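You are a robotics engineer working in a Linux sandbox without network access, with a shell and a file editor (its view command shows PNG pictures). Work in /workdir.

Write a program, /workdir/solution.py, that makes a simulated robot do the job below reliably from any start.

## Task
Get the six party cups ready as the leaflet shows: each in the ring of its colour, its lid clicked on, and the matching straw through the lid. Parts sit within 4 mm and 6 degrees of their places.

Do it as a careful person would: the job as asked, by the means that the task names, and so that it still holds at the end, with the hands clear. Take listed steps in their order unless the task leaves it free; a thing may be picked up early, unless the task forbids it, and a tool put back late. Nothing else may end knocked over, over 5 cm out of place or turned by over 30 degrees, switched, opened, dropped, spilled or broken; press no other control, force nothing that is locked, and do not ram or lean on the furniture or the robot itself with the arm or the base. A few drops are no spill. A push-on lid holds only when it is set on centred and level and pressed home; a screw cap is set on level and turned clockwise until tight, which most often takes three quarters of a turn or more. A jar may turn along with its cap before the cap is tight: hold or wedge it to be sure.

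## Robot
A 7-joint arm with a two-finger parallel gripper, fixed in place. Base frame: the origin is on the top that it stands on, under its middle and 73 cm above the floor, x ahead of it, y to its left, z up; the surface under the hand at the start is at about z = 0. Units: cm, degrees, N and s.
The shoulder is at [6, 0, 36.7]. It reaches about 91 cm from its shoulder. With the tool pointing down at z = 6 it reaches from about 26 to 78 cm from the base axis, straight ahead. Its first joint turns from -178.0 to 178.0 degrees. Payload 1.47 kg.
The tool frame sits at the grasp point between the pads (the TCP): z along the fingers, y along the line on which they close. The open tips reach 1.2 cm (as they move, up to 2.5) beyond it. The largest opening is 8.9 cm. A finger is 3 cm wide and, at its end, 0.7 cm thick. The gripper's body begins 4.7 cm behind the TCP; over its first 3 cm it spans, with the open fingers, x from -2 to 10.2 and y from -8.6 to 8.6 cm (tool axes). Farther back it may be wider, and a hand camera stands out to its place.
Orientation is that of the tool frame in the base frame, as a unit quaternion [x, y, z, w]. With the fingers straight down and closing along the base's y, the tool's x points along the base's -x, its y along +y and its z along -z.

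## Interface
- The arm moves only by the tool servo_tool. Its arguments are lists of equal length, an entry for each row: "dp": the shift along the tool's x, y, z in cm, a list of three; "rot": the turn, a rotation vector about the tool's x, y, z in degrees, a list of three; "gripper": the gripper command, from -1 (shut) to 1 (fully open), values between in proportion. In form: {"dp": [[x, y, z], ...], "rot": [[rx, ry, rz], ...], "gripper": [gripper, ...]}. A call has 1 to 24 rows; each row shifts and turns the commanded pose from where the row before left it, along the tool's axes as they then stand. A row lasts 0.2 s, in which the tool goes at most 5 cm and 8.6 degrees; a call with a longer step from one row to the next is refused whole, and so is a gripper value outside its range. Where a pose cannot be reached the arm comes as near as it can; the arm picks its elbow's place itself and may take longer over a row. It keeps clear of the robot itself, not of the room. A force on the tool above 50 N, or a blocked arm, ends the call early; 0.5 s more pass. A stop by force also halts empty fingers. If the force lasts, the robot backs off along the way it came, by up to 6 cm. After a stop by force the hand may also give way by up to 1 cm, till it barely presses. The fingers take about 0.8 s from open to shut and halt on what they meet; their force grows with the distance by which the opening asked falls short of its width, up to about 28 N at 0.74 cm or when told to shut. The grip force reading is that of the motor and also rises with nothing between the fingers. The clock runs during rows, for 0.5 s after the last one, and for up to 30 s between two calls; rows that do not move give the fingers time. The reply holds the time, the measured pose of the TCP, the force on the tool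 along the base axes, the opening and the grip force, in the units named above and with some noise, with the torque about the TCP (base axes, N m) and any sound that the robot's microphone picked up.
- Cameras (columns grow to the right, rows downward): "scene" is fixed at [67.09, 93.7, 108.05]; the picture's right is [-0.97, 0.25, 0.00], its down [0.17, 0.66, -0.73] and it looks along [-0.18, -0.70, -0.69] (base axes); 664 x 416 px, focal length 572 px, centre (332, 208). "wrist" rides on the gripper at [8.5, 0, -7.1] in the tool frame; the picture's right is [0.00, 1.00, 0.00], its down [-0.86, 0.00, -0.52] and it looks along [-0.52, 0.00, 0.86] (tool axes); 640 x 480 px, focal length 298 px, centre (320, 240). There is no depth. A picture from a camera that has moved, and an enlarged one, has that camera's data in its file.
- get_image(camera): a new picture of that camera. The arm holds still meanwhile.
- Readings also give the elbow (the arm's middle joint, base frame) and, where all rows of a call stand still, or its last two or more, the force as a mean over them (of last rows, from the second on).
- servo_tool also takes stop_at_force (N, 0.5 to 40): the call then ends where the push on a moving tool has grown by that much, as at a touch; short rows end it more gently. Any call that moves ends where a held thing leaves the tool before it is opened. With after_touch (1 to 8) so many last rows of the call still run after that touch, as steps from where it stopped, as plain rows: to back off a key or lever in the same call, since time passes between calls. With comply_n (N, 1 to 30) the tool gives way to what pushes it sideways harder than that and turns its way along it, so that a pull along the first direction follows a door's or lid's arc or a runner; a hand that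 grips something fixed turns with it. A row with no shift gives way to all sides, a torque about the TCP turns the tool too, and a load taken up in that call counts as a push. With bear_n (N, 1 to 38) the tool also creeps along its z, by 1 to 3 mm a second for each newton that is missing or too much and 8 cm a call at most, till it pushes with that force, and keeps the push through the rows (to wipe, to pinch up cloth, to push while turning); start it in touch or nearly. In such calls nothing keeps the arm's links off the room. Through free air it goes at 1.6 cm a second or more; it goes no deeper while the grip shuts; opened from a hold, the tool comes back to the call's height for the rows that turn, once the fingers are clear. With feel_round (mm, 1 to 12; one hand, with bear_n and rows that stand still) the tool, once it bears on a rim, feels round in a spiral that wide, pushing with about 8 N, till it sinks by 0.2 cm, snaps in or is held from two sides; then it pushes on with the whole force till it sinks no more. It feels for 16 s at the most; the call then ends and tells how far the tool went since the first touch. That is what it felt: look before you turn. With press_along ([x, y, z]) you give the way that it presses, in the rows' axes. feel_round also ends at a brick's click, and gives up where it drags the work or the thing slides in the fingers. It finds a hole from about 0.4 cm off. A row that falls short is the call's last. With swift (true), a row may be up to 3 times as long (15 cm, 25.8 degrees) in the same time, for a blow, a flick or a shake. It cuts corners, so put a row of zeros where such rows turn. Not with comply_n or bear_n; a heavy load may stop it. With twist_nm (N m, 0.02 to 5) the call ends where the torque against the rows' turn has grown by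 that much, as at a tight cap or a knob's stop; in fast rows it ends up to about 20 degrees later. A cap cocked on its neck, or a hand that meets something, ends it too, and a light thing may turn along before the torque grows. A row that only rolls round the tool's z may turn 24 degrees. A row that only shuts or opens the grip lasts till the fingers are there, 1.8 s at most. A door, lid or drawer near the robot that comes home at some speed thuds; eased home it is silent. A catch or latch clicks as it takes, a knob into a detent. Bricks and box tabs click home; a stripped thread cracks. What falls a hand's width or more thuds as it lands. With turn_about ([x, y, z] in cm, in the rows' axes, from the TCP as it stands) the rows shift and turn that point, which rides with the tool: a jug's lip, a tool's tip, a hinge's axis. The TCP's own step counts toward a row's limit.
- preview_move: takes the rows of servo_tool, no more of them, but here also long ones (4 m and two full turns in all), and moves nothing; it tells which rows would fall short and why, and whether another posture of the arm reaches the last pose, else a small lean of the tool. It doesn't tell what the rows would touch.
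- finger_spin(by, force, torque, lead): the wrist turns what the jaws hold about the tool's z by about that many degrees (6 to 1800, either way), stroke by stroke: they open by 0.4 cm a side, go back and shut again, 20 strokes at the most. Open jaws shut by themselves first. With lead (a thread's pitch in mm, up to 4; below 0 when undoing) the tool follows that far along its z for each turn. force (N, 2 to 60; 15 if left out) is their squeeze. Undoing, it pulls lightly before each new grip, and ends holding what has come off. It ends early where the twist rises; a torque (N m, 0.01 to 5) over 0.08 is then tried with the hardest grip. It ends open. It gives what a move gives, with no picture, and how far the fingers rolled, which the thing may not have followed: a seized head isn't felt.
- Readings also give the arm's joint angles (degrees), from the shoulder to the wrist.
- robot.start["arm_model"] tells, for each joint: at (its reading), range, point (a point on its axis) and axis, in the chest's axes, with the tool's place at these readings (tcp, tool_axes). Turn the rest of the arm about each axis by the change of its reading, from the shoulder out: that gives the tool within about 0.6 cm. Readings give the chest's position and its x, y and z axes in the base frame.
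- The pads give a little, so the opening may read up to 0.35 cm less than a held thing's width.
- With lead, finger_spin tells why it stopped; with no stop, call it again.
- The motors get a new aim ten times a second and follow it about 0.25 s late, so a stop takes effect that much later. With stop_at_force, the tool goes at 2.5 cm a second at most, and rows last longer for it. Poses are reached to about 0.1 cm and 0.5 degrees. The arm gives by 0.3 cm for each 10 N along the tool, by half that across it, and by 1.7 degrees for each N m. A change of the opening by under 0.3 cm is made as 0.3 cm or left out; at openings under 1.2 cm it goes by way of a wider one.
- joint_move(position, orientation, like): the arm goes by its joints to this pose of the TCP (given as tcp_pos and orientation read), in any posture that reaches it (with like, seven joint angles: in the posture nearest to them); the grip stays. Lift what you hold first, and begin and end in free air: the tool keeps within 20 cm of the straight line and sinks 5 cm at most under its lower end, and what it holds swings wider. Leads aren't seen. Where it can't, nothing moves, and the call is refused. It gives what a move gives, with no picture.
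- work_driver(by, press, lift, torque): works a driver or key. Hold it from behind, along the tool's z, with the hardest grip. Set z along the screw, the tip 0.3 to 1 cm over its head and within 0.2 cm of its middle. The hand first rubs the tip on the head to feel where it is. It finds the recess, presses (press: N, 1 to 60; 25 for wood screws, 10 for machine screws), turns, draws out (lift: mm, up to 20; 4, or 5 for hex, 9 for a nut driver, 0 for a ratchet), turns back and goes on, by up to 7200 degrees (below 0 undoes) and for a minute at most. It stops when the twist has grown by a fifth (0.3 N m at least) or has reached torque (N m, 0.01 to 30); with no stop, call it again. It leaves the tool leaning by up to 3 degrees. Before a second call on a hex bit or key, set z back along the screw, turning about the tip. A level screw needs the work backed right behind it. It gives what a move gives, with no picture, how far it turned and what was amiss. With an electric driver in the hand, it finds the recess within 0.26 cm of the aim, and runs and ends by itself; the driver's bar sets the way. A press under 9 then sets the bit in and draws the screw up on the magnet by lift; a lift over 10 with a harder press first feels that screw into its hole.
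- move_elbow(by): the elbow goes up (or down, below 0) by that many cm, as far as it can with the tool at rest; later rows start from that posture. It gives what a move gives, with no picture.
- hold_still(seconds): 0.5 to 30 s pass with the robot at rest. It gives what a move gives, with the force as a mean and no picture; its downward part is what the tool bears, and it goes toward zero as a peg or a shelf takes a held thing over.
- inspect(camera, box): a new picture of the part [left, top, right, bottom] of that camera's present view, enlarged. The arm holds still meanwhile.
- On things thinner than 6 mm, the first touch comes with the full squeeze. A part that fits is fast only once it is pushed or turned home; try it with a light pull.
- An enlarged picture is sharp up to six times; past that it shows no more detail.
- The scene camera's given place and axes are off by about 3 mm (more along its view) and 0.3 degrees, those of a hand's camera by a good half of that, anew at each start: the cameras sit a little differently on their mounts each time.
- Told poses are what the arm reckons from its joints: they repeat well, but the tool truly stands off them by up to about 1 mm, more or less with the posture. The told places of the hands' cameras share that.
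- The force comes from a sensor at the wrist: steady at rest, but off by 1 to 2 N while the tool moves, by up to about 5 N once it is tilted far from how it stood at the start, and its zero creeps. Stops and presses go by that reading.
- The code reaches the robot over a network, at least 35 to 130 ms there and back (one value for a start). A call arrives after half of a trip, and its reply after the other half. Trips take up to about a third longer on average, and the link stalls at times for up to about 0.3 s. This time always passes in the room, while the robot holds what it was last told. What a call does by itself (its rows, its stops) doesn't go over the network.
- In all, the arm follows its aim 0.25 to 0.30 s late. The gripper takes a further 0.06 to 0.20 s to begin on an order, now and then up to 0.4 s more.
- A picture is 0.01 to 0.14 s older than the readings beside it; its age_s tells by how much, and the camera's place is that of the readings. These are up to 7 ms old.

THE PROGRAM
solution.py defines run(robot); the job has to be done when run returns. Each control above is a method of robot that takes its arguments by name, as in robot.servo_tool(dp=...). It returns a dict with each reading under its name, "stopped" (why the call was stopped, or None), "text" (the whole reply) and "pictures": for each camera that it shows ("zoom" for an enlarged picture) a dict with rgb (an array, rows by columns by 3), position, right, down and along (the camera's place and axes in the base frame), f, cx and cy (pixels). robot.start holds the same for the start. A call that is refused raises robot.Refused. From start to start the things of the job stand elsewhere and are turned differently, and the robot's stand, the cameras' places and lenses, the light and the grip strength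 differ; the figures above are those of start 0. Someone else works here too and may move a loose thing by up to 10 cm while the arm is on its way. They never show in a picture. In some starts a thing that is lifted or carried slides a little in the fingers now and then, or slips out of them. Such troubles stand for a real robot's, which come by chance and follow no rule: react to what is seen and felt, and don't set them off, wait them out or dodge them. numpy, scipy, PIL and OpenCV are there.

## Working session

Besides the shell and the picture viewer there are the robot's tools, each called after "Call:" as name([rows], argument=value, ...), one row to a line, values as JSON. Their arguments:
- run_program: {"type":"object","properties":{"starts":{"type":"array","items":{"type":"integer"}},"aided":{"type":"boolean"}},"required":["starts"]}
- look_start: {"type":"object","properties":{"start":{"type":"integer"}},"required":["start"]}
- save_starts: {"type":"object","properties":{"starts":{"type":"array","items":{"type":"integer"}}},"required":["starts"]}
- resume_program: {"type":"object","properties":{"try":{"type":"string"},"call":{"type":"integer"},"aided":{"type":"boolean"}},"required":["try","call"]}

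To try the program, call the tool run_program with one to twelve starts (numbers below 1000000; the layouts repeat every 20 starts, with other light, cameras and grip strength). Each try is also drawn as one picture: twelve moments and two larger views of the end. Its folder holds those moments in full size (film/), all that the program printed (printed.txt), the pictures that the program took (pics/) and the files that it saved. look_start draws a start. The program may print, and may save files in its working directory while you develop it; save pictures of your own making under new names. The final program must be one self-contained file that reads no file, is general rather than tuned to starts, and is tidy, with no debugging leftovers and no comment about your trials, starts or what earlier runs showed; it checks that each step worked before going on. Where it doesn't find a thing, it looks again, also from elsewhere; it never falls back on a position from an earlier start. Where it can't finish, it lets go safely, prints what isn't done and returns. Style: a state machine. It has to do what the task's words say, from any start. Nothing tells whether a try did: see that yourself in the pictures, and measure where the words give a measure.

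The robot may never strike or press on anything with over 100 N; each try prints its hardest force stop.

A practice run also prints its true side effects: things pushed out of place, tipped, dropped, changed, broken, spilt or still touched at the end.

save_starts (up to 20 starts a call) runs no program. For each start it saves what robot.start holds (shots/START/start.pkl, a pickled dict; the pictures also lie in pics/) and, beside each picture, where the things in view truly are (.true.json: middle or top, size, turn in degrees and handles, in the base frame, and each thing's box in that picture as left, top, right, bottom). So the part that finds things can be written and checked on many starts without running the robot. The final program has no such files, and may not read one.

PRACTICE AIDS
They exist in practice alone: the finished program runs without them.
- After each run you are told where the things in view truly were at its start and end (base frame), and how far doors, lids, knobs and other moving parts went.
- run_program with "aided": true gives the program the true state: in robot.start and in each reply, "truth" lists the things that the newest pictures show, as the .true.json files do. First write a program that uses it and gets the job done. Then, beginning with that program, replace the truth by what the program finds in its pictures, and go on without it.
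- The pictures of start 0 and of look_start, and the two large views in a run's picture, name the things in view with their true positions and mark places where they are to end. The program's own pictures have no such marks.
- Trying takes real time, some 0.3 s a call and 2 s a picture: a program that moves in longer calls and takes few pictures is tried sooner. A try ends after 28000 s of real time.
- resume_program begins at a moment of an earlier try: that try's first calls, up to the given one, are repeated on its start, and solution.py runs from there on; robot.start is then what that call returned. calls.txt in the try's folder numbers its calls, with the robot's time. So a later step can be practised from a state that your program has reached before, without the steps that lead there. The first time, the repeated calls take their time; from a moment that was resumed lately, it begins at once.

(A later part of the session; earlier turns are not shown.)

Call:
run_program(starts=[252,253,254,255,256,257,258,259,260,261,262,263])

```text
start 252: the program ran to its end; ended at 969 s after 608 calls; force stops 0; side effects: none; picture: runs/035_start252/film.png
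truly, at the start (base frame, cm): cup carrier middle [44.3, 1.6, 2.9], turned -139.0 degrees; party cup middle [52.5, 29.4, 4.9], turned -42.0 degrees; party straw middle [34.4, -27.8, 8.1], turned -135.0 degrees; party cup middle [73.2, 12.6, 4.9], turned -129.0 degrees; party straw middle [25.1, -37.1, 8.1], turned -135.0 degrees; party cup middle [63.4, 26.6, 4.9], turned -5.0 degrees; party straw middle [40.7, -21.6, 8.1], turned -135.0 degrees; party cup middle [59.2, 36.5, 4.9], turned -130.0 degrees; party straw middle [28.2, -34.0, 8.1], turned -135.0 degrees; party cup middle [55.8, 18.4, 4.9], turned 39.0 degrees; party straw middle [37.5, -24.7, 8.1], turned -135.0 degrees; party cup middle [82.7, 21.0, 4.9], turned -20.0 degrees; party straw middle [31.3, -30.9, 8.1], turned -135.0 degrees; cup lid middle [24.0, -7.2, 1.7], turned -135.0 degrees; cup lid middle [17.3, -13.8, 1.7], turned -135.0 degrees; cup lid middle [10.7, -20.4, 1.7], turned -135.0 degrees
truly, at the end (base frame, cm): cup carrier middle [44.3, 1.6, 2.9], turned -139.0 degrees; party cup middle [53.1, 3.8, 6.5], turned -70.0 degrees; party straw middle [53.1, 3.7, 10.1], turned -152.0 degrees; party cup middle [46.8, -1.6, 6.5], turned 115.0 degrees; party straw middle [46.9, -1.7, 10.1], turned -20.0 degrees; party cup middle [40.8, -7.1, 6.5], turned -144.0 degrees; party straw middle [40.9, -7.1, 10.1], turned -167.0 degrees; party cup middle [47.8, 10.2, 6.5], turned -166.0 degrees; party straw middle [47.8, 10.1, 10.1], turned -62.0 degrees; party cup middle [41.5, 4.6, 6.5], turned 18.0 degrees; party straw middle [41.4, 4.5, 10.1], turned -86.0 degrees; party cup middle [35.2, -0.7, 6.5], turned -115.0 degrees; party straw middle [35.2, -0.7, 10.1], turned -26.0 degrees; cup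 lid middle [46.8, -1.6, 11.1], turned -77.0 degrees; cup lid middle [35.2, -0.7, 11.1], turned -86.0 degrees; cup lid middle [41.5, 4.6, 11.1], turned -65.0 degrees
All six cups are ready.

start 253: the program ran to its end; ended at 938 s after 591 calls; force stops 0; side effects: none; picture: runs/035_start253/film.png
truly, at the start (base frame, cm): cup carrier middle [33.1, 12.4, 2.9], turned -91.0 degrees; party cup middle [17.9, 51.7, 4.9], turned 62.0 degrees; party straw middle [39.8, -16.8, 8.1], turned -94.0 degrees; party cup middle [24.7, 43.2, 4.9], turned -8.0 degrees; party straw middle [38.8, -29.9, 8.1], turned -94.0 degrees; party cup middle [31.5, 34.2, 4.9], turned -162.0 degrees; party straw middle [40.5, -8.0, 8.1], turned -94.0 degrees; party cup middle [18.4, 32.2, 4.9], turned 58.0 degrees; party straw middle [39.1, -25.5, 8.1], turned -94.0 degrees; party cup middle [41.4, 56.1, 4.9], turned -117.0 degrees; party straw middle [40.1, -12.4, 8.1], turned -94.0 degrees; party cup middle [38.8, 43.2, 4.9], turned 16.0 degrees; party straw middle [39.5, -21.1, 8.1], turned -94.0 degrees; cup lid middle [18.4, -7.9, 1.7], turned -94.0 degrees; cup lid middle [17.7, -17.3, 1.7], turned -94.0 degrees; cup lid middle [33.0, -9.0, 1.7], turned 35.0 degrees
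truly, at the end (base frame, cm): cup carrier middle [33.1, 12.4, 2.9], turned -91.0 degrees; party cup middle [37.4, 20.6, 6.5], turned 43.0 degrees; party straw middle [37.3, 20.5, 10.1], turned 12.0 degrees; party cup middle [37.3, 12.4, 6.5], turned -17.0 degrees; party straw middle [37.3, 12.4, 10.1], turned -7.0 degrees; party cup middle [37.1, 4.2, 6.5], turned 149.0 degrees; party straw middle [37.2, 4.3, 10.1], turned -2.0 degrees; party cup middle [29.1, 20.8, 6.5], turned 41.0 degrees; party straw middle [29.1, 20.8, 10.1], turned -18.0 degrees; party cup middle [28.9, 12.5, 6.5], turned 143.0 degrees; party straw middle [28.9, 12.5, 10.1], turned -42.0 degrees; party cup middle [28.7, 4.2, 6.5], turned -31.0 degrees; party straw middle [28.6, 4.1, 10.1], turned -1.0 degrees; cup lid middle [37.3, 12.4, 11.1], turned -49.0 degrees; cup lid middle [28.7, 4.2, 11.1], turned -34.0 degrees; cup lid middle [28.9, 12.5, 11.1], turned -1.0 degrees
All six cups are ready.

start 254: the program ran to its end; ended at 938 s after 584 calls; force stops 0; side effects: none; picture: runs/035_start254/film.png
truly, at the start (base frame, cm): cup carrier middle [42.7, 4.4, 2.9], turned 165.0 degrees; party cup middle [80.6, 13.2, 4.6], turned -154.0 degrees; party straw middle [32.7, -26.9, 8.1], turned -138.0 degrees; party cup middle [79.3, 27.9, 4.9], turned -43.0 degrees; party straw middle [22.9, -35.7, 8.1], turned -138.0 degrees; party cup middle [66.0, 27.5, 4.9], turned 62.0 degrees; party straw middle [39.3, -21.0, 8.1], turned -138.0 degrees; party cup middle [61.3, 17.2, 4.9], turned -76.0 degrees; party straw middle [26.1, -32.8, 8.1], turned -138.0 degrees; party cup middle [86.4, 22.3, 4.9], turned 166.0 degrees; party straw middle [36.0, -24.0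, 8.1], turned -138.0 degrees; party cup middle [61.1, 37.6, 4.9], turned -92.0 degrees; party straw middle [29.4, -29.9, 8.1], turned -138.0 degrees; cup lid middle [23.4, -5.7, 1.7], turned -138.0 degrees; cup lid middle [16.4, -12.0, 1.7], turned -138.0 degrees; cup lid middle [9.4, -18.3, 1.7], turned -138.0 degrees
truly, at the end (base frame, cm): cup carrier middle [42.7, 4.4, 2.9], turned 165.0 degrees; party cup middle [49.6, -1.7, 6.5], turned -48.0 degrees; party straw middle [49.5, -1.7, 10.1], turned -161.0 degrees; party cup middle [41.5, 0.4, 6.5], turned 140.0 degrees; party straw middle [41.5, 0.4, 10.1], turned -29.0 degrees; party cup middle [33.7, 2.4, 6.5], turned -43.0 degrees; party straw middle [33.7, 2.4, 10.1], turned -145.0 degrees; party cup middle [51.6, 6.4, 6.5], turned -67.0 degrees; party straw middle [51.6, 6.5, 10.1], turned -70.0 degrees; party cup middle [43.7, 8.6, 6.5], turned 33.0 degrees; party straw middle [43.6, 8.5, 10.1], turned -88.0 degrees; party cup middle [35.7, 10.6, 6.5], turned 178.0 degrees; party straw middle [35.6, 10.6, 10.1], turned 0.0 degrees; cup lid middle [33.7, 2.4, 11.1], turned -81.0 degrees; cup lid middle [35.7, 10.6, 11.1], turned -112.0 degrees; cup lid middle [43.7, 8.6, 11.1], turned -44.0 degrees
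All six cups are ready.

start 255: the program ran to its end; ended at 1041 s after 670 calls; force stops 0; side effects: none; picture: runs/035_start255/film.png
truly, at the start (base frame, cm): cup carrier middle [32.7, -6.3, 2.9], turned -139.0 degrees; party cup middle [56.8, -2.2, 4.9], turned 43.0 degrees; party straw middle [23.2, -37.7, 8.1], turned -136.0 degrees; party cup middle [51.6, 17.5, 4.9], turned -66.0 degrees; party straw middle [13.7, -46.8, 8.1], turned -136.0 degrees; party cup middle [72.5, 7.0, 4.9], turned 50.0 degrees; party straw middle [29.5, -31.5, 8.1], turned -136.0 degrees; party cup middle [69.7, 20.3, 4.7], turned 149.0 degrees; party straw middle [16.9, -43.8, 8.1], turned -136.0 degrees; party cup middle [62.2, 28.2, 4.6], turned -89.0 degrees; party straw middle [26.4, -34.6, 8.1], turned -136.0 degrees; party cup middle [38.4, 17.0, 4.6], turned 65.0 degrees; party straw middle [20.0, -40.7, 8.1], turned -136.0 degrees; cup lid middle [13.1, -16.8, 1.7], turned -136.0 degrees; cup lid middle [6.3, -23.4, 1.7], turned -136.0 degrees; cup lid middle [-0.4, -29.9, 1.7], turned -136.0 degrees
truly, at the end (base frame, cm): cup carrier middle [32.7, -6.3, 2.9], turned -139.0 degrees; party cup middle [41.5, -4.0, 6.5], turned 55.0 degrees; party straw middle [41.4, -4.0, 10.1], turned -33.0 degrees; party cup middle [35.4, -9.3, 6.5], turned -74.0 degrees; party straw middle [35.4, -9.4, 10.1], turned -46.0 degrees; party cup middle [29.3, -14.9, 6.5], turned 101.0 degrees; party straw middle [29.2, -14.8, 10.1], turned -49.0 degrees; party cup middle [36.0, 2.3, 6.5], turned 34.0 degrees; party straw middle [35.9, 2.3, 10.1], turned -56.0 degrees; party cup middle [30.0, -3.1, 6.5], turned 7.0 degrees; party straw middle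 [29.9, -3.1, 10.1], turned -86.0 degrees; party cup middle [23.7, -8.5, 6.5], turned 9.0 degrees; party straw middle [23.7, -8.4, 10.1], turned -40.0 degrees; cup lid middle [35.4, -9.3, 11.1], turned -87.0 degrees; cup lid middle [23.7, -8.5, 11.1], turned -80.0 degrees; cup lid middle [30.0, -3.1, 11.1], turned -40.0 degrees
All six cups are ready.

start 256: the program ran to its end; ended at 989 s after 628 calls; force stops 0; side effects: none; picture: runs/035_start256/film.png
truly, at the start (base frame, cm): cup carrier middle [35.2, -10.4, 2.9], turned -139.0 degrees; party cup middle [43.6, 15.1, 4.9], turned 33.0 degrees; party straw middle [23.8, -38.4, 8.1], turned -135.0 degrees; party cup middle [55.8, 24.2, 4.9], turned 80.0 degrees; party straw middle [14.5, -47.7, 8.1], turned -135.0 degrees; party cup middle [66.3, 14.0, 4.9], turned 169.0 degrees; party straw middle [30.0, -32.2, 8.1], turned -135.0 degrees; party cup middle [53.1, 2.1, 4.9], turned -149.0 degrees; party straw middle [17.6, -44.6, 8.1], turned -135.0 degrees; party cup middle [64.7, 0.0, 4.9], turned -77.0 degrees; party straw middle [26.9, -35.3, 8.1], turned -135.0 degrees; party cup middle [73.4, 9.0, 4.9], turned 42.0 degrees; party straw middle [20.7, -41.5, 8.1], turned -135.0 degrees; cup lid middle [13.4, -17.8, 1.7], turned -135.0 degrees; cup lid middle [6.7, -24.4, 1.7], turned -135.0 degrees; cup lid middle [0.1, -31.0, 1.7], turned -135.0 degrees
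truly, at the end (base frame, cm): cup carrier middle [35.2, -10.4, 2.9], turned -139.0 degrees; party cup middle [44.2, -8.2, 6.5], turned 25.0 degrees; party straw middle [44.2, -8.1, 10.1], turned -27.0 degrees; party cup middle [38.0, -13.8, 6.5], turned 60.0 degrees; party straw middle [37.9, -13.7, 10.1], turned -48.0 degrees; party cup middle [31.6, -19.0, 6.5], turned 50.0 degrees; party straw middle [31.6, -19.0, 10.1], turned -61.0 degrees; party cup middle [38.6, -1.9, 6.5], turned -151.0 degrees; party straw middle [38.7, -1.9, 10.1], turned -64.0 degrees; party cup middle [32.5, -7.4, 6.5], turned -81.0 degrees; party straw middle [32.4, -7.3, 10.1], turned -83.0 degrees; party cup middle [26.3, -12.8, 6.5], turned -77.0 degrees; party straw middle [26.2, -12.7, 10.1], turned -47.0 degrees; cup lid middle [38.0, -13.8, 11.1], turned -87.0 degrees; cup lid middle [26.3, -12.8, 11.1], turned -78.0 degrees; cup lid middle [32.5, -7.4, 11.1], turned -51.0 degrees
All six cups are ready.

start 257: the program ran to its end; ended at 902 s after 584 calls; force stops 0; side effects: none; picture: runs/035_start257/film.png
truly, at the start (base frame, cm): cup carrier middle [46.3, 0.1, 2.9], turned 126.0 degrees; party cup middle [64.6, 11.8, 4.9], turned 60.0 degrees; party straw middle [34.4, -28.1, 8.1], turned -136.0 degrees; party cup middle [72.1, 39.6, 4.6], turned -6.0 degrees; party straw middle [24.9, -37.3, 8.1], turned -136.0 degrees; party cup middle [55.1, 29.2, 4.9], turned 168.0 degrees; party straw middle [40.8, -22.0, 8.1], turned -136.0 degrees; party cup middle [56.2, 16.6, 4.9], turned 156.0 degrees; party straw middle [28.1, -34.2, 8.1], turned -136.0 degrees; party cup middle [81.4, 20.0, 4.9], turned 116.0 degrees; party straw middle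 [37.6, -25.1, 8.1], turned -136.0 degrees; party cup middle [71.6, 16.4, 4.9], turned 49.0 degrees; party straw middle [31.3, -31.2, 8.1], turned -136.0 degrees; cup lid middle [24.4, -7.3, 1.7], turned -136.0 degrees; cup lid middle [17.6, -13.8, 1.7], turned -136.0 degrees; cup lid middle [10.8, -20.3, 1.7], turned -136.0 degrees
truly, at the end (base frame, cm): cup carrier middle [46.3, 0.1, 2.9], turned 126.0 degrees; party cup middle [47.6, -9.1, 6.5], turned 1.0 degrees; party straw middle [47.5, -9.0, 10.1], turned -170.0 degrees; party cup middle [42.9, -2.5, 6.5], turned 56.0 degrees; party straw middle [42.8, -2.5, 10.1], turned -33.0 degrees; party cup middle [38.1, 4.2, 6.5], turned 143.0 degrees; party straw middle [38.0, 4.2, 10.1], turned -143.0 degrees; party cup middle [54.5, -4.2, 6.5], turned 128.0 degrees; party straw middle [54.4, -4.2, 10.1], turned -81.0 degrees; party cup middle [49.7, 2.6, 6.5], turned -173.0 degrees; party straw middle [49.7, 2.6, 10.1], turned -92.0 degrees; party cup middle [44.9, 9.1, 6.5], turned 118.0 degrees; party straw middle [44.8, 9.2, 10.1], turned -16.0 degrees; cup lid middle [38.1, 4.2, 11.1], turned -96.0 degrees; cup lid middle [44.9, 9.1, 11.1], turned -89.0 degrees; cup lid middle [54.5, -4.2, 11.1], turned -77.0 degrees
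All six cups are ready.

start 258: the program ran to its end; ended at 888 s after 589 calls; force stops 0; side effects: none; picture: runs/035_start258/film.png
truly, at the start (base frame, cm): cup carrier middle [28.0, -27.0, 2.9], turned -89.0 degrees; party cup middle [29.4, 6.2, 4.9], turned -115.0 degrees; party straw middle [43.8, -56.7, 8.1], turned -94.0 degrees; party cup middle [26.3, 18.6, 4.7], turned 69.0 degrees; party straw middle [42.8, -69.8, 8.1], turned -94.0 degrees; party cup middle [39.7, 16.0, 4.9], turned 33.0 degrees; party straw middle [44.4, -47.9, 8.1], turned -94.0 degrees; party cup middle [29.7, -8.0, 4.9], turned 19.0 degrees; party straw middle [43.2, -65.4, 8.1], turned -94.0 degrees; party cup middle [20.7, 5.7, 4.9], turned 109.0 degrees; party straw middle [44.1, -52.3, 8.1], turned -94.0 degrees; party cup middle [46.6, 2.0, 4.9], turned -124.0 degrees; party straw middle [43.5, -61.1, 8.1], turned -94.0 degrees; cup lid middle [22.4, -47.9, 1.7], turned -94.0 degrees; cup lid middle [21.7, -57.2, 1.7], turned -94.0 degrees; cup lid middle [21.0, -66.6, 1.7], turned -94.0 degrees
truly, at the end (base frame, cm): cup carrier middle [28.0, -27.1, 2.9], turned -89.0 degrees; party cup middle [31.9, -18.8, 6.5], turned 159.0 degrees; party straw middle [32.0, -18.8, 10.1], turned -16.0 degrees; party cup middle [32.1, -27.0, 6.5], turned -30.0 degrees; party straw middle [32.2, -27.1, 10.1], turned 124.0 degrees; party cup middle [32.3, -35.2, 6.5], turned -47.0 degrees; party straw middle [32.3, -35.2, 10.1], turned -83.0 degrees; party cup middle [23.8, -19.0, 6.5], turned 24.0 degrees; party straw middle [23.8, -19.0, 10.1], turned 118.0 degrees; party cup middle [23.7, -27.2, 6.5], turned -40.0 degrees; party straw middle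 [23.7, -27.1, 10.1], turned -98.0 degrees; party cup middle [23.9, -35.4, 6.5], turned -157.0 degrees; party straw middle [24.0, -35.4, 10.1], turned -19.0 degrees; cup lid middle [32.1, -27.0, 11.1], turned -71.0 degrees; cup lid middle [23.9, -35.4, 11.1], turned -76.0 degrees; cup lid middle [23.7, -27.2, 11.1], turned 15.0 degrees
All six cups are ready.

start 259: the program ran to its end; ended at 1039 s after 649 calls; force stops 0; side effects: none; picture: runs/035_start259/film.png
truly, at the start (base frame, cm): cup carrier middle [42.6, -1.8, 2.9], turned -134.0 degrees; party cup middle [53.9, 31.7, 4.6], turned -155.0 degrees; party straw middle [30.0, -31.0, 8.1], turned -140.0 degrees; party cup middle [67.2, 29.4, 4.9], turned -135.0 degrees; party straw middle [19.8, -39.4, 8.1], turned -140.0 degrees; party cup middle [62.7, 7.0, 4.9], turned -67.0 degrees; party straw middle [36.8, -25.4, 8.1], turned -140.0 degrees; party cup middle [56.0, 13.6, 4.9], turned -140.0 degrees; party straw middle [23.2, -36.6, 8.1], turned -140.0 degrees; party cup middle [79.0, 18.7, 4.9], turned 146.0 degrees; party straw middle [33.4, -28.2, 8.1], turned -140.0 degrees; party cup middle [72.5, 11.7, 4.9], turned 127.0 degrees; party straw middle [26.6, -33.8, 8.1], turned -140.0 degrees; cup lid middle [21.6, -9.4, 1.7], turned -140.0 degrees; cup lid middle [14.3, -15.4, 1.7], turned -140.0 degrees; cup lid middle [7.1, -21.4, 1.7], turned -140.0 degrees
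truly, at the end (base frame, cm): cup carrier middle [42.6, -1.8, 2.9], turned -134.0 degrees; party cup middle [51.3, 1.1, 6.5], turned -176.0 degrees; party straw middle [51.2, 1.1, 10.1], turned -23.0 degrees; party cup middle [45.6, -4.7, 6.5], turned 104.0 degrees; party straw middle [45.5, -4.8, 10.1], turned -14.0 degrees; party cup middle [40.0, -10.7, 6.5], turned -89.0 degrees; party straw middle [40.0, -10.8, 10.1], turned -170.0 degrees; party cup middle [45.3, 7.0, 6.5], turned -160.0 degrees; party straw middle [45.2, 7.0, 10.1], turned -62.0 degrees; party cup middle [39.4, 1.1, 6.5], turned 39.0 degrees; party straw middle [39.4, 1.1, 10.1], turned -88.0 degrees; party cup middle [34.1, -4.7, 6.5], turned -152.0 degrees; party straw middle [34.0, -4.7, 10.1], turned -34.0 degrees; cup lid middle [45.6, -4.7, 11.1], turned -81.0 degrees; cup lid middle [34.1, -4.7, 11.1], turned -90.0 degrees; cup lid middle [39.4, 1.1, 11.1], turned -138.0 degrees
All six cups are ready.

start 260: the program ran to its end; ended at 988 s after 631 calls; force stops 0; side effects: none; picture: runs/035_start260/film.png
truly, at the start (base frame, cm): cup carrier middle [37.7, -2.4, 2.9], turned 148.0 degrees; party cup middle [50.6, 10.5, 4.9], turned -115.0 degrees; party straw middle [26.4, -34.2, 8.1], turned -138.0 degrees; party cup middle [52.1, 30.2, 4.6], turned 2.0 degrees; party straw middle [16.5, -43.0, 8.1], turned -138.0 degrees; party cup middle [73.8, 10.2, 4.9], turned 5.0 degrees; party straw middle [33.0, -28.4, 8.1], turned -138.0 degrees; party cup middle [42.8, 21.3, 4.6], turned -49.0 degrees; party straw middle [19.8, -40.1, 8.1], turned -138.0 degrees; party cup middle [73.0, 24.9, 4.6], turned 8.0 degrees; party straw middle [29.7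, -31.3, 8.1], turned -138.0 degrees; party cup middle [67.5, 1.9, 4.9], turned 37.0 degrees; party straw middle [23.1, -37.2, 8.1], turned -138.0 degrees; cup lid middle [17.1, -13.0, 1.7], turned -138.0 degrees; cup lid middle [10.1, -19.3, 1.7], turned -138.0 degrees; cup lid middle [3.1, -25.5, 1.7], turned -138.0 degrees
truly, at the end (base frame, cm): cup carrier middle [37.7, -2.4, 2.9], turned 148.0 degrees; party cup middle [42.6, -10.4, 6.5], turned -150.0 degrees; party straw middle [42.5, -10.4, 10.1], turned -35.0 degrees; party cup middle [35.6, -6.1, 6.5], turned -47.0 degrees; party straw middle [35.5, -6.1, 10.1], turned -41.0 degrees; party cup middle [28.5, -1.8, 6.5], turned 99.0 degrees; party straw middle [28.4, -1.7, 10.1], turned -161.0 degrees; party cup middle [46.8, -3.2, 6.5], turned -150.0 degrees; party straw middle [46.7, -3.2, 10.1], turned -75.0 degrees; party cup middle [40.0, 1.2, 6.5], turned 90.0 degrees; party straw middle [40.0, 1.2, 10.1], turned -88.0 degrees; party cup middle [33.0, 5.4, 6.5], turned 84.0 degrees; party straw middle [33.0, 5.3, 10.1], turned -13.0 degrees; cup lid middle [28.5, -1.8, 11.1], turned -111.0 degrees; cup lid middle [33.0, 5.4, 11.1], turned -60.0 degrees; cup lid middle [40.0, 1.2, 11.1], turned 12.0 degrees
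All six cups are ready.

start 261: the program ran to its end; ended at 863 s after 575 calls; force stops 0; side effects: none; picture: runs/035_start261/film.png
truly, at the start (base frame, cm): cup carrier middle [44.6, -4.6, 2.9], turned -131.0 degrees; party cup middle [72.8, 10.7, 4.9], turned 152.0 degrees; party straw middle [30.9, -31.3, 8.1], turned -135.0 degrees; party cup middle [69.4, 29.5, 4.9], turned -82.0 degrees; party cup middle [51.3, 20.5, 4.9], turned 45.0 degrees; party straw middle [37.1, -25.1, 8.1], turned -135.0 degrees; party cup middle [63.6, 19.8, 4.9], turned 89.0 degrees; party straw middle [24.7, -37.6, 8.1], turned -135.0 degrees; party cup middle [65.2, 2.7, 4.9], turned 29.0 degrees; party straw middle [34.0, -28.2, 8.1], turned -135.0 degrees; party cup middle [55.5, 30.7, 4.9], turned -77.0 degrees; party straw middle [27.8, -34.4, 8.1], turned -135.0 degrees; cup lid middle [20.4, -10.7, 1.7], turned -135.0 degrees; cup lid middle [13.8, -17.3, 1.7], turned -135.0 degrees; cup lid middle [7.1, -24.0, 1.7], turned -135.0 degrees; cup lid middle [32.0, -19.4, 1.7], turned -135.0 degrees
truly, at the end (base frame, cm): cup carrier middle [44.6, -4.6, 2.9], turned -131.0 degrees; party cup middle [53.0, -1.1, 6.5], turned 153.0 degrees; party straw middle [53.0, -1.1, 10.1], turned -26.0 degrees; party cup middle [47.6, -7.5, 6.5], turned 152.0 degrees; party straw middle [47.5, -7.5, 10.1], turned -34.0 degrees; party cup middle [42.4, -13.5, 6.5], turned 0.0 degrees; party straw middle [42.3, -13.4, 10.1], turned -177.0 degrees; party cup middle [46.8, 4.4, 6.5], turned 81.0 degrees; party straw middle [46.7, 4.4, 10.1], turned -65.0 degrees; party cup middle [41.6, -1.7, 6.5], turned 30.0 degrees; party straw middle [41.5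, -1.7, 10.1], turned -93.0 degrees; party cup middle [36.0, -8.1, 6.5], turned -120.0 degrees; party straw middle [36.0, -8.1, 10.1], turned -43.0 degrees; cup lid middle [47.6, -7.5, 11.1], turned -105.0 degrees; cup lid middle [36.0, -8.1, 11.1], turned -76.0 degrees; cup lid middle [46.8, 4.4, 11.1], turned -52.0 degrees
All six cups are ready.

start 262: the program ran to its end; ended at 878 s after 559 calls; force stops 0; side effects: none; picture: runs/035_start262/film.png
truly, at the start (base frame, cm): cup carrier middle [30.2, -23.8, 2.9], turned 172.0 degrees; party cup middle [39.0, -2.5, 4.9], turned 120.0 degrees; party straw middle [40.5, -55.3, 8.1], turned -90.0 degrees; party cup middle [18.7, 4.1, 4.9], turned 166.0 degrees; party straw middle [40.5, -68.5, 8.1], turned -90.0 degrees; party cup middle [27.6, 5.0, 4.9], turned 2.0 degrees; party straw middle [40.5, -46.5, 8.1], turned -90.0 degrees; party cup middle [46.4, 8.5, 4.9], turned -81.0 degrees; party straw middle [40.5, -64.1, 8.1], turned -90.0 degrees; party cup middle [43.2, 19.2, 4.6], turned 92.0 degrees; party straw middle [40.5, -50.9, 8.1], turned -90.0 degrees; party cup middle [24.6, -7.5, 4.9], turned 2.0 degrees; party straw middle [40.5, -59.7, 8.1], turned -90.0 degrees; cup lid middle [18.5, -48.1, 1.7], turned -90.0 degrees; cup lid middle [18.5, -57.5, 1.7], turned -90.0 degrees; cup lid middle [18.5, -66.9, 1.7], turned -90.0 degrees
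truly, at the end (base frame, cm): cup carrier middle [30.3, -23.8, 2.9], turned 172.0 degrees; party cup middle [37.9, -28.9, 6.5], turned 90.0 degrees; party straw middle [37.8, -28.9, 10.1], turned -57.0 degrees; party cup middle [29.7, -27.8, 6.5], turned 120.0 degrees; party straw middle [29.8, -27.9, 10.1], turned 130.0 degrees; party cup middle [21.6, -26.8, 6.5], turned -69.0 degrees; party straw middle [21.5, -26.7, 10.1], turned -88.0 degrees; party cup middle [39.0, -20.6, 6.5], turned -143.0 degrees; party straw middle [39.1, -20.6, 10.1], turned -9.0 degrees; party cup middle [30.7, -19.4, 6.5], turned 14.0 degrees; party straw middle [30.6, -19.4, 10.1], turned -75.0 degrees; party cup middle [22.8, -18.5, 6.5], turned -42.0 degrees; party straw middle [22.9, -18.5, 10.1], turned 176.0 degrees; cup lid middle [21.6, -26.8, 11.1], turned -63.0 degrees; cup lid middle [22.8, -18.5, 11.1], turned -57.0 degrees; cup lid middle [39.0, -20.6, 11.1], turned -118.0 degrees
All six cups are ready.

start 263: the program ran to its end; ended at 1119 s after 692 calls; force stops 0; side effects: none; picture: runs/035_start263/film.png
truly, at the start (base frame, cm): cup carrier middle [37.6, -4.3, 2.9], turned -140.0 degrees; party cup middle [70.7, 9.0, 4.9], turned 164.0 degrees; party straw middle [25.9, -34.7, 8.1], turned -138.0 degrees; party cup middle [60.5, 3.2, 4.9], turned -92.0 degrees; party straw middle [16.1, -43.5, 8.1], turned -138.0 degrees; party cup middle [53.6, 32.0, 4.6], turned -139.0 degrees; party straw middle [32.5, -28.9, 8.1], turned -138.0 degrees; party cup middle [79.5, 17.5, 4.7], turned -12.0 degrees; party straw middle [19.4, -40.6, 8.1], turned -138.0 degrees; party cup middle [71.6, 23.4, 4.9], turned 122.0 degrees; party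 straw middle [29.2, -31.8, 8.1], turned -138.0 degrees; party cup middle [60.5, 22.0, 4.9], turned -118.0 degrees; party straw middle [22.7, -37.7, 8.1], turned -138.0 degrees; cup lid middle [16.6, -13.5, 1.7], turned -138.0 degrees; cup lid middle [9.6, -19.8, 1.7], turned -138.0 degrees; cup lid middle [2.6, -26.1, 1.7], turned -138.0 degrees
truly, at the end (base frame, cm): cup carrier middle [37.6, -4.3, 2.9], turned -140.0 degrees; party cup middle [46.7, -2.2, 6.5], turned 112.0 degrees; party straw middle [46.6, -2.2, 10.1], turned -23.0 degrees; party cup middle [40.2, -7.4, 6.5], turned -89.0 degrees; party straw middle [40.1, -7.5, 10.1], turned -42.0 degrees; party cup middle [34.1, -12.8, 6.5], turned 157.0 degrees; party straw middle [34.0, -12.8, 10.1], turned 175.0 degrees; party cup middle [45.6, 12.4, 3.1], turned -118.0 degrees; party straw middle [19.4, -40.6, 8.1], turned -138.0 degrees; party cup middle [35.0, -1.1, 6.5], turned -55.0 degrees; party straw middle [34.9, -1.1, 10.1], turned -92.0 degrees; party cup middle [28.8, -6.5, 6.5], turned -155.0 degrees; party straw middle [28.8, -6.4, 10.1], turned -24.0 degrees; cup lid middle [40.2, -7.4, 11.1], turned -113.0 degrees; cup lid middle [28.8, -6.5, 11.1], turned -71.0 degrees; cup lid middle [35.0, -1.1, 11.1], turned -41.0 degrees
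Not done: green cup, green lid, green straw.
```

```bash
cd /workdir; python3 dev/sum.py 035 | cut -c1-220; grep -n "green" runs/035_start263/trace.txt | head -60 | cut -c1-170
```

```text
035_start252 rel 18 catch 000000 snap 22 pinch 5:0.8 3:0.8 1:0.8 2:0.8 1:0.7 1:0.9 cpu 151 | All six cups are ready.
      #366 take green lid: the move was stopped: stopped in row 5: the held thing left the tool
      #368 recover green lid: the lid has left the fingers
            found lid [ 14.69 -32.06   0.53] tilt 7.9 s0.89 [-0.11 -0.08  0.99] 
      #597 inspect green straw
035_start253 rel 18 catch 000000 snap 17 pinch 5:1.4 2:0.9 2:1.2 3:1.2 1:1.0 3:0.8 cpu 140 | All six cups are ready.
      #578 inspect green straw
035_start254 rel 18 catch 000000 snap 19 pinch 7:0.7 2:0.8 2:0.6 2:1.0 2:0.9 5:1.0 cpu 149 | All six cups are ready.
      #573 inspect green straw
035_start255 rel 18 catch 000000 snap 22 pinch 1:0.7 8:0.9 2:0.7 8:0.0 6:0.7 2:0.9 2:1.0 cpu 147 | All six cups are ready.
      #514 carry purple straw: the purple straw has left the fingers
            found purple straw [ 20.17 -40.74   0.52] tilt 0.9 s0.90 [-0.01 -0.    1.  ] 
      #658 inspect green straw
035_start256 rel 18 catch 000000 snap 18 pinch 1:0.6 3:0.7 6:0.9 4:0.6 1:1.1 2:0.6 cpu 153 | All six cups are ready.
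      #52 carry yellow cup: the move was stopped: stopped in row 5: the held thing left the tool
      #54 recover yellow cup: the yellow cup has left the fingers
            found yellow cup [53.55  6.71  2.9 ] tilt 87.1 s0.93 [-0.97  0.24  0.05] 
      #75 put_down yellow cup
            found yellow cup [57.92 16.32  2.77] tilt 85.2 s0.78 [ 0.68 -0.73  0.08] 
      #615 inspect green straw
035_start257 rel 18 catch 001001 snap 21 pinch 2:0.7 3:1.2 3:0.6 1:1.0 1:0.9 1:1.2 cpu 140 | All six cups are ready.
      #573 inspect green straw
035_start258 rel 18 catch 000000 snap 17 pinch 1:1.2 3:0.9 2:1.1 2:1.0 2:1.2 1:1.4 cpu 135 | All six cups are ready.
      #97 take red cup: the red cup has moved
      #577 inspect green straw
035_start259 rel 18 catch 000000 snap 22 pinch 2:0.7 8:0.0 3:1.1 2:1.0 2:0.6 1:0.8 1:0.9 cpu 158 | All six cups are ready.
      #178 approach yellow lid: there is no clear route
      #324 carry blue lid: the move was stopped: stopped in row 13: the held thing left the tool
      #326 recover blue lid: the lid has left the fingers
            found lid [ 18.82 -21.23   0.63] tilt 1.8 s0.82 [0.03 0.01 1.  ] 
      #475 carry orange straw: the orange straw has left the fingers
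            found orange straw [ 19.84 -39.41   0.56] tilt 0.4 s0.72 [-0.  0.  1.] 
      #638 inspect green straw
035_start260 rel 18 catch 000000 snap 21 pinch 7:1.3 4:0.9 1:1.4 1:1.4 2:1.0 1:1.0 cpu 160 | All six cups are ready.
      #315 take blue lid: the move was stopped: stopped in row 6: the held thing left the tool
      #317 recover blue lid: the lid has left the fingers
            found lid [  3.22 -25.37   0.66] tilt 0.7 s0.90 [-0.    0.01  1.  ] 
      #378 carry green lid: the move was stopped: stopped in row 4: the held thing left the tool
      #380 recover green lid: the lid has left the fingers
            found lid [  6.55 -42.43   0.11] tilt 1.0 s0.90 [0.   0.02 1.  ] 
      #619 inspect green straw
035_start261 rel 18 catch 000000 snap 21 pinch 8:0.6 3:1.2 4:1.0 1:0.7 7:1.1 1:0.8 cpu 134 | All six cups are ready.
      #564 inspect green straw
035_start262 rel 18 catch 000000 snap 19 pinch 1:1.2 1:0.6 1:1.4 3:1.0 1:0.8 1:1.3 cpu 132 | All six cups are ready.
      #546 inspect green straw
035_start263 rel 15 catch 00000 snap 18 pinch 2:0.8 3:1.2 2:0.7 1:1.0 4:1.0 cpu 183 | Not done: green cup, green lid, green straw.
      #144 carry blue cup: the move was stopped: stopped in row 5: the held thing left the tool
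      #146 recover blue cup: the blue cup has left the fingers
            found blue cup [66.84 19.03  4.37] tilt 103.9 s0.42 [ 0.78 -0.58 -0.24] 
      #177 put_down blue cup
            found blue cup [54.82 16.64  2.68] tilt 85.4 s0.82 [ 0.69 -0.72  0.08] 
      #233 carry green cup: the move was stopped: stopped in row 12: the held thing left the tool
      #235 recover green cup: the green cup has left the fingers
            found green cup [49.33 10.37  2.74] tilt 87.2 s0.96 [-0.87  0.49  0.05] 
      #245 approach green cup: there is no room to grasp the green cup
            found green cup [49.39 10.32  2.76] tilt 86.2 s0.81 [-0.87  0.48  0.07] 
      #283 approach green cup: there is no room to grasp the green cup
            found green cup [49.34 10.31  2.78] tilt 86.1 s0.80 [-0.87  0.48  0.07] 
      #319 approach green cup: there is no room to grasp the green cup
            found green cup [49.35 10.32  2.75] tilt 86.3 s0.76 [-0.87  0.48  0.07] 
36:   green cup [79.16 16.78  0.53] tilt 3.6 s0.65 
48:   green straw [ 19.1  -40.45   0.6 ] tilt 0.0 s0.57
296:== approach ('cup', 'green') cpu 64
300:   locate green cup [78.76 16.78  0.43] tilt 14.7 s0.80  False
301:   grasp green cup lean 20 at 8.2 grounded False errand False cost 1.10
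302:== approach ('cup', 'green') cpu 67
305:   locate green cup [78.78 16.76  0.41] tilt 14.7 s0.76  True
306:   grasp green cup lean 35 at 8.1 grounded False errand False cost 2.21
307:== take ('cup', 'green') cpu 68
311:   locate green cup [78.71 16.77  0.43] tilt 15.0 s1.00  True
315:== carry ('cup', 'green') cpu 69
318:== recover ('cup', 'green') cpu 69
321:!! trouble the green cup has left the fingers
322:== recover ('cup', 'green') cpu 70
324:== choose ('cup', 'green') cpu 70
325:== search ('cup', 'green') cpu 70
332:   found green cup [49.33 10.37  2.74] tilt 87.2 s0.96 [-0.87  0.49  0.05] 
333:== choose ('cup', 'green') cpu 71
334:== approach ('cup', 'green') cpu 71
335:!! trouble there is no room to grasp the green cup
336:== recover ('cup', 'green') cpu 73
338:== choose ('cup', 'green') cpu 73
339:== search ('cup', 'green') cpu 73
364:   found green cup [49.39 10.32  2.76] tilt 86.2 s0.81 [-0.87  0.48  0.07] 
365:== choose ('cup', 'green') cpu 79
366:== approach ('cup', 'green') cpu 79
367:!! trouble there is no room to grasp the green cup
368:== recover ('cup', 'green') cpu 81
370:== choose ('cup', 'green') cpu 81
371:== search ('cup', 'green') cpu 81
395:   found green cup [49.34 10.31  2.78] tilt 86.1 s0.80 [-0.87  0.48  0.07] 
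396:== choose ('cup', 'green') cpu 92
397:== approach ('cup', 'green') cpu 92
398:!! trouble there is no room to grasp the green cup
399:== recover ('cup', 'green') cpu 94
401:== choose ('cup', 'green') cpu 94
402:== search ('cup', 'green') cpu 94
426:   found green cup [49.35 10.32  2.75] tilt 86.3 s0.76 [-0.87  0.48  0.07] 
427:== choose ('cup', 'green') cpu 105
428:== approach ('cup', 'green') cpu 105
429:== give_up ('cup', 'green') cpu 107
```

View /workdir/runs/035_start263/film.png

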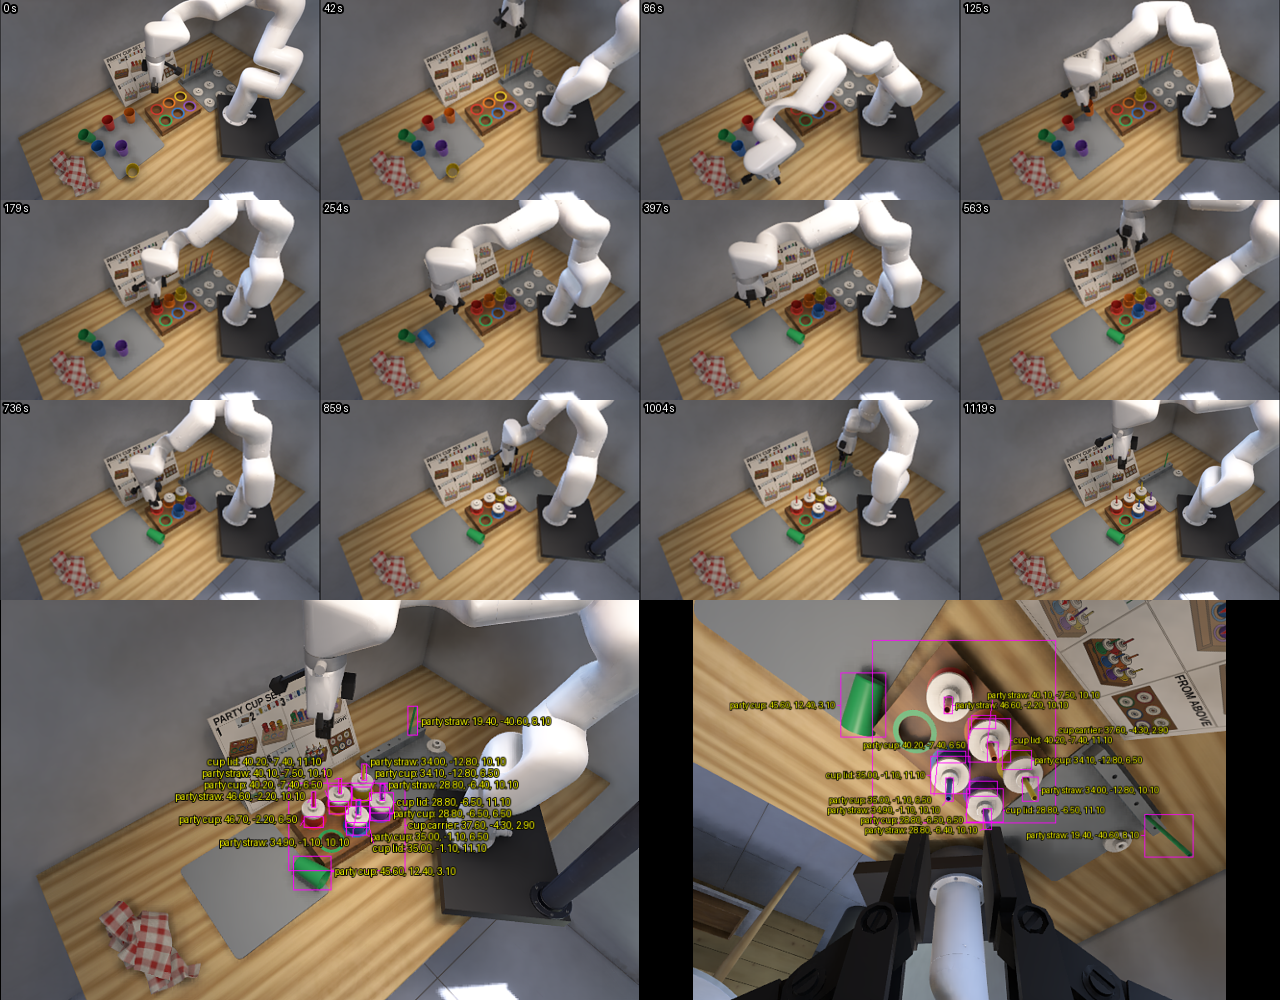

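```bash
cd /workdir/dev; cat t32.py; cat mk.sh; cat hook_drop.py; cat ../src/z_debug.py; sed -n 1,40p replay.py
```

```text
from lay import *
from multiprocessing import Pool
def one(k):
    pl=planner_of(k); sc=pl.scene; here=from_polar([38,0,40,0,0,0]); out=[]; j5=99
    for step in [(a,c) for a in KINDS for c in COLOURS]:
        g=sc.goal(*step)
        if not [p for p in sc.loose if p.name==g.name]: sc.placed[step]=g; continue
        p=pick(sc,g); gr=pl.grasp(p,g)
        if not gr: out.append('NONE(%s %s)'%step)
        else:
            try:
                r1=pl.route(here,gr.pose.backed(STANDOFF),opening(girth(gr.hold))); sc.loose.remove(p); yaw,c=pl.placing(gr.hold,g)
                at=poses_for(gr.hold,g,yaw); ab=at.moved(sc.clear_rise(g)*EZ)
                r2=pl.route(gr.pose.moved(gr.way_out*STANDOFF),ab.moved(aside_for_look(gr.hold,ab)),girth(gr.hold),gr.hold); here=at.moved(STANDOFF*EZ)
                j5=min(j5,*[pl.arm.solve(x)[0][:,5].min() for x in (r1,r2,at[None],gr.pose[None])])
                if gr.cost>1.5: out.append('%s%s:%.0f/%.1f'%(step[0][0],step[1][0],lean_of(gr.hold),gr.cost))
            except Trouble as e: out.append('NOROUTE(%s %s)'%step)
        sc.loose=[q for q in sc.loose if q is not p]; sc.placed[step]=g
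    return '%d j5 %.0f %s'%(k,j5,' '.join(out))
with Pool(2) as P: print('\n'.join(P.map(one,sorted(LAY))))
#!/bin/bash
# mk.sh "dict(...)" hookfile : dev build with options and a hook
/workdir/build.sh >/dev/null; echo "_OPT.update($1)" >> /workdir/solution.py; [ -n "$2" ] && cat /workdir/dev/$2 >> /workdir/solution.py; python3 -m py_compile /workdir/solution.py && echo built
def _hooks(job):
    rng = np.random.default_rng(int(abs(job.hand.behind_eye.p[0] * 1e3 + job.hand.pose.p[0] * 1e3)) + _OPT.get("seed", 0)); old = Hand.servo; done = set(); left = {}
    def servo(self, path, still=1, **options):
        if job.held and not options and not job.errand and len(path.p) > 2 and job.held.kind in _OPT["drop"] and job.step not in done and _G.get("state") in ("take", "carry", "line_up"):
            left.setdefault(job.step, rng.uniform(*_OPT.get("range", (3, 28))))
            gone = np.cumsum(np.linalg.norm(np.diff(np.vstack([self.pose.p, path.p]), axis=0), axis=1))
            if gone[-1] > left[job.step]:
                done.add(job.step); k = int(np.argmax(gone > left[job.step])); rows = self.rows(path[:k + 3], 1)
                rows["gripper"][k:] = [2 * (self.width + 1.2) / FULL_GAP - 1] * (len(rows["gripper"]) - k)
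                self.note(self.robot.servo_tool(**rows)); _say("   DROP", job.step, _G["state"], "from", job.held.carried_by(path[k]).foot)
                self.robot.hold_still(seconds=1.5); old(self, self.pose[None], 0); self.stopped, self.dropped = "injected", True
                return
            left[job.step] -= gone[-1]
        return old(self, path, still, **options)
    Hand.servo = servo


# ================================================================ development only
import pickle as _pk, time as _time, copy as _copy, traceback as _tb
np.set_printoptions(precision=2, suppress=True, linewidth=200)
_LOG = open("trace.txt", "w"); _LOOKS = []; _G = {}
def _say(*a):
    print(*a, file=_LOG); _LOG.flush()
class _Spy:
    def __init__(s, robot): s._r = robot; s.start = robot.start; 'arm_model' in s.start and _pk.dump(s.start, open('start.pkl', 'wb')); s.Refused = robot.Refused; s.n = 0; s.truth = robot.start.get("truth", []); s.clock = 0
    def __getattr__(s, k):
        def call(**kw):
            s.n += 1
            try: r = getattr(s._r, k)(**kw)
            except s._r.Refused as e:
                _say("   #%d %s REFUSED %s" % (s.n, k, e)); raise
            s.truth = r.get("truth", s.truth) if k == "get_image" else s.truth; s.clock = r.get("clock", s.clock)
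            if k == "preview_move":
                if "would fall short" in r: _say("   #%d preview %s" % (s.n, r["text"]))
            elif k != "get_image":
                extra = [l for l in r["text"].split("\n") if l.split(":")[0] not in ("clock", "tcp_pos", "orientation", "wrist_force", "torque", "finger_gap", "gripper_force", "joint angles", "elbow", "chest position", "chest axes", "mean force") and not l.startswith(("joints allow", "out of reach, appr") if k == "move_elbow" else "joints allow")]
                _say("   #%d %s n%d t%.0f p%s F%s g%.2f/%.1f q%s %s" % (s.n, k[:5], len(kw.get("dp", [])), r["clock"], np.array(r["tcp_pos"]), np.array(r.get("mean force", r["wrist_force"])).round(1), r["finger_gap"], r["gripper_force"], np.int32(np.round(r["joint angles"])), " | ".join(extra)[:200]))
            return r
        return call
def _true(part):
    name = {"cup": "party cup", "lid": "cup lid", "straw": "party straw"}[part.kind]
    ts = [t for t in _G["spy"].truth if t["name"] == name]
    if not ts: return ""
    t = min(ts, key=lambda t: np.linalg.norm(part.middle - t["centre"]))
    return "err %s true tilt %s" % (part.middle - t["centre"], t["tilt"])
def _show(part): return "%s %s tilt %.1f s%.2f" % (part.name, part.foot, part.tilt, part.score)
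_shoot = Hand.shoot
def _shoot2(self):
    out = _shoot(self); job = _G["job"]
    _LOOKS.append(_copy.deepcopy(dict(n=_G["spy"].n, state=_G["state"], step=job.step, tool=(out[1].p, out[1].R), gap=out[2], gains=self.camera.gains, mount=self.camera.mount, truth=_G["spy"].truth,
        held=job.held and vars(job.held), loose=[vars(p) for p in job.scene.loose], placed={k: vars(p) for k, p in job.scene.placed.items()},
        fixtures=[f and vars(f) for f in (job.scene.carrier, job.scene.rack, job.scene.leaflet)])))
    _say("   #%d picture" % _G["spy"].n)
    return out
Hand.shoot = _shoot2
def _wrap_method(name, after):
    old = getattr(Job, name)
    def new(self, *a, **k):
        out = old(self, *a, **k); _say("  ", name, after(self, out, *a)); return out
    setattr(Job, name, new)
_wrap_method("locate", lambda j, out, view, part, *a: _show(part) + " " + _true(part) + " %s" % out)
_wrap_method("check_hold", lambda j, out, view, *a: _show(j.held) + " axis %s " % (j.held.axis * 57.3) + _true(j.held.carried_by(view.tool)) + " %s" % out)
_wrap_method("check_carrier", lambda j, out, *a: "%s %.1f s%.2f %s" % (j.scene.carrier.centre, j.scene.carrier.yaw, j.scene.carrier.score, out))
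_wrap_method("check_placed", lambda j, out, view, k, c, *a: _show(j.scene.placed[k, c]) + " " + _true(j.scene.placed[k, c]) + " %s" % out)
def _state(name):
    old = getattr(Job, name)
    def new(self, *a, **k):
        _G["state"] = name; _say("==", name, self.step, *a, "cpu %.0f" % _time.process_time())
        try: out = old(self, *a, **k)
        except Trouble as e:
            _say("!! trouble", e); raise
        _pk.dump(_LOOKS, open("looks.pkl", "wb")) if name == "recover" else None
        if name == "search": _p = self.scene.loose[-1]; _say("   found", _show(_p), _p.axis, _true(_p))
        if name == "put_down": _say("   put at", _show(self.goal), self.goal.axis)
        if name == "calibrate": _say("  ", self.scene.carrier, self.scene.rack, self.scene.leaflet, *["\n   " + _show(p) for p in self.scene.loose])
        if name == "approach" and self.grasp: _say("   grasp %s lean %.0f at %.1f grounded %s errand %s cost %.2f" % (self.part.name, lean_of(self.grasp.hold), -self.grasp.hold.foot @ self.grasp.hold.axis, self.grasp.grounded, self.errand, self.grasp.cost))
        return out
    setattr(Job, name, new)
for _n in ("wake", "survey", "calibrate", "choose", "approach", "take", "carry", "line_up", "set_cup", "fit_lid", "press_lid", "aim_straw", "thread_straw", "release", "finish", "recover", "search", "inspect", "give_up", "put_down", "turn_over"):
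    if hasattr(Job, _n): _state(_n)
_OPT = {"troubles": 8}
class _Stop(BaseException): pass
_print = print
def print(*a, **k):
    if str(a[0]).startswith("Trouble"):
        _G["t"] = _G.get("t", 0) + 1
        if _G["t"] >= _OPT["troubles"]: raise _Stop()
    else: _print(*a, **k)
_upper_end = upper_end
def upper_end(view, held):
    out = _upper_end(view, held); _say("   upper end %.2f" % out, _true(held.carried_by(view.tool)))
    return out
def _hooks(job): pass
def run(robot):
    _G["spy"] = spy = _Spy(robot)
    if "resume" in _OPT:
        l, st = _OPT["resume"]; r = robot.hold_still(seconds=0.5); spy.n = l["n"] + 1
        job = Job(type("S", (), {"start": st})); job.robot = job.hand.robot = spy; job.hand.note(r); job.hand.asked = l["gap"]
        job.hand.camera.gains, job.hand.camera.mount = l["gains"], l["mount"]; sc = job.scene
        sc.carrier, sc.rack, sc.leaflet = [Fixture(**f) for f in l["fixtures"]]
        sc.loose = [Part(**p) for p in l["loose"]]; sc.placed = {k: Part(**p) for k, p in l["placed"].items()}
        sc.homes = [Part(**p) for p in l["homes"]]; job.overview = [1]; job.wake = job.choose
    else: job = Job(spy)
    _G["job"] = job; _hooks(job)
    if "steps" in _OPT: job.steps = [s for s in job.steps if s not in job.scene.placed][:_OPT["steps"]]
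    try: job.run()
    except _Stop: _print("stopped by the trouble limit")
    except Exception: _say(_tb.format_exc()); _print(_tb.format_exc()[-600:])
    finally: _pk.dump(_LOOKS, open("looks.pkl", "wb"))
from load import *
class FakeHand:
    def __init__(s,gap): s.gap=gap
def looks(prefix):
    d=glob.glob(f'/workdir/runs/{prefix}')[0]
    L=pickle.load(open(d+'/looks.pkl','rb')); fs=sorted(glob.glob(d+'/pics/*_wrist.png'),key=lambda f:int(f.split('/')[-1].split('_')[0]))[1:]
    if len(fs)!=len(L): print('mismatch',len(fs),len(L))
    for l,f in zip(L,fs): l['file']=f
    last=L[-1]
    for l in L: l['gains']=last['gains']; l['mount']=last['mount']
    return L
def view_of(l):
    cam=Camera(); cam.gains,cam.mount=l['gains'],l['mount']
    return View(loadpic(l['file']),Pose(*l['tool']),l['gap'],cam)
def job_of(l):
    j=Job.__new__(Job); j.scene=sc=Scene(); j.hand=FakeHand(l['gap']); j.step=l['step']
    sc.carrier,sc.rack,sc.leaflet=[f and Fixture(**f) for f in l['fixtures']]
    sc.loose=[Part(**p) for p in l['loose']]; sc.placed={k:Part(**p) for k,p in l['placed'].items()}
    j.held=l['held'] and Part(**l['held'])
    return j
def true_err(l,part):
    name={"cup":"party cup","lid":"cup lid","straw":"party straw"}[part.kind]
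    ts=[t for t in l['truth'] if t['name']==name]
    if not ts: return np.full(3,np.nan),-1
    t=min(ts,key=lambda t:np.linalg.norm(part.middle-t['centre'])); return part.middle-t['centre'],t['tilt']
def hits(view,part,size=420,span=2,text='',half=None):
    """crop with the model's edge points: green where borne out, red where not"""
    c=view.project(part.middle); half=half or view.scale(part.middle)*max(part.length*0.55,4.6); k=size/2/half
    M=np.float32([[k,0,size/2-k*(c[0]-.5)-.5],[0,k,size/2-k*(c[1]-.5)-.5]])
    im=cv2.warpAffine(np.uint8(np.clip(view.rgb,0,1)**0.7*255),M,(size,size),flags=cv2.INTER_CUBIC)
    for e in part_edges(view,part):
        t,n,w,u=find_edge(view,e,span); uv=view.project(e.points); miss=np.abs(np.sum((uv-t)*n,1))
        for a,b,c2,m in zip(uv,w,u,miss):
            if c2: cv2.circle(im,tuple(np.int32(np.clip((a-c)*k+size/2-0.5,-5000,5000)*16)),18,(0,255,255) if b>0.5 and m<1.25 else (255,255,255) if m<1.25 and b>0.1 else (255,0,255),-1,cv2.LINE_AA,4)
    cv2.putText(im,text,(3,12),0,0.4,(255,255,0),1)
    return im
```

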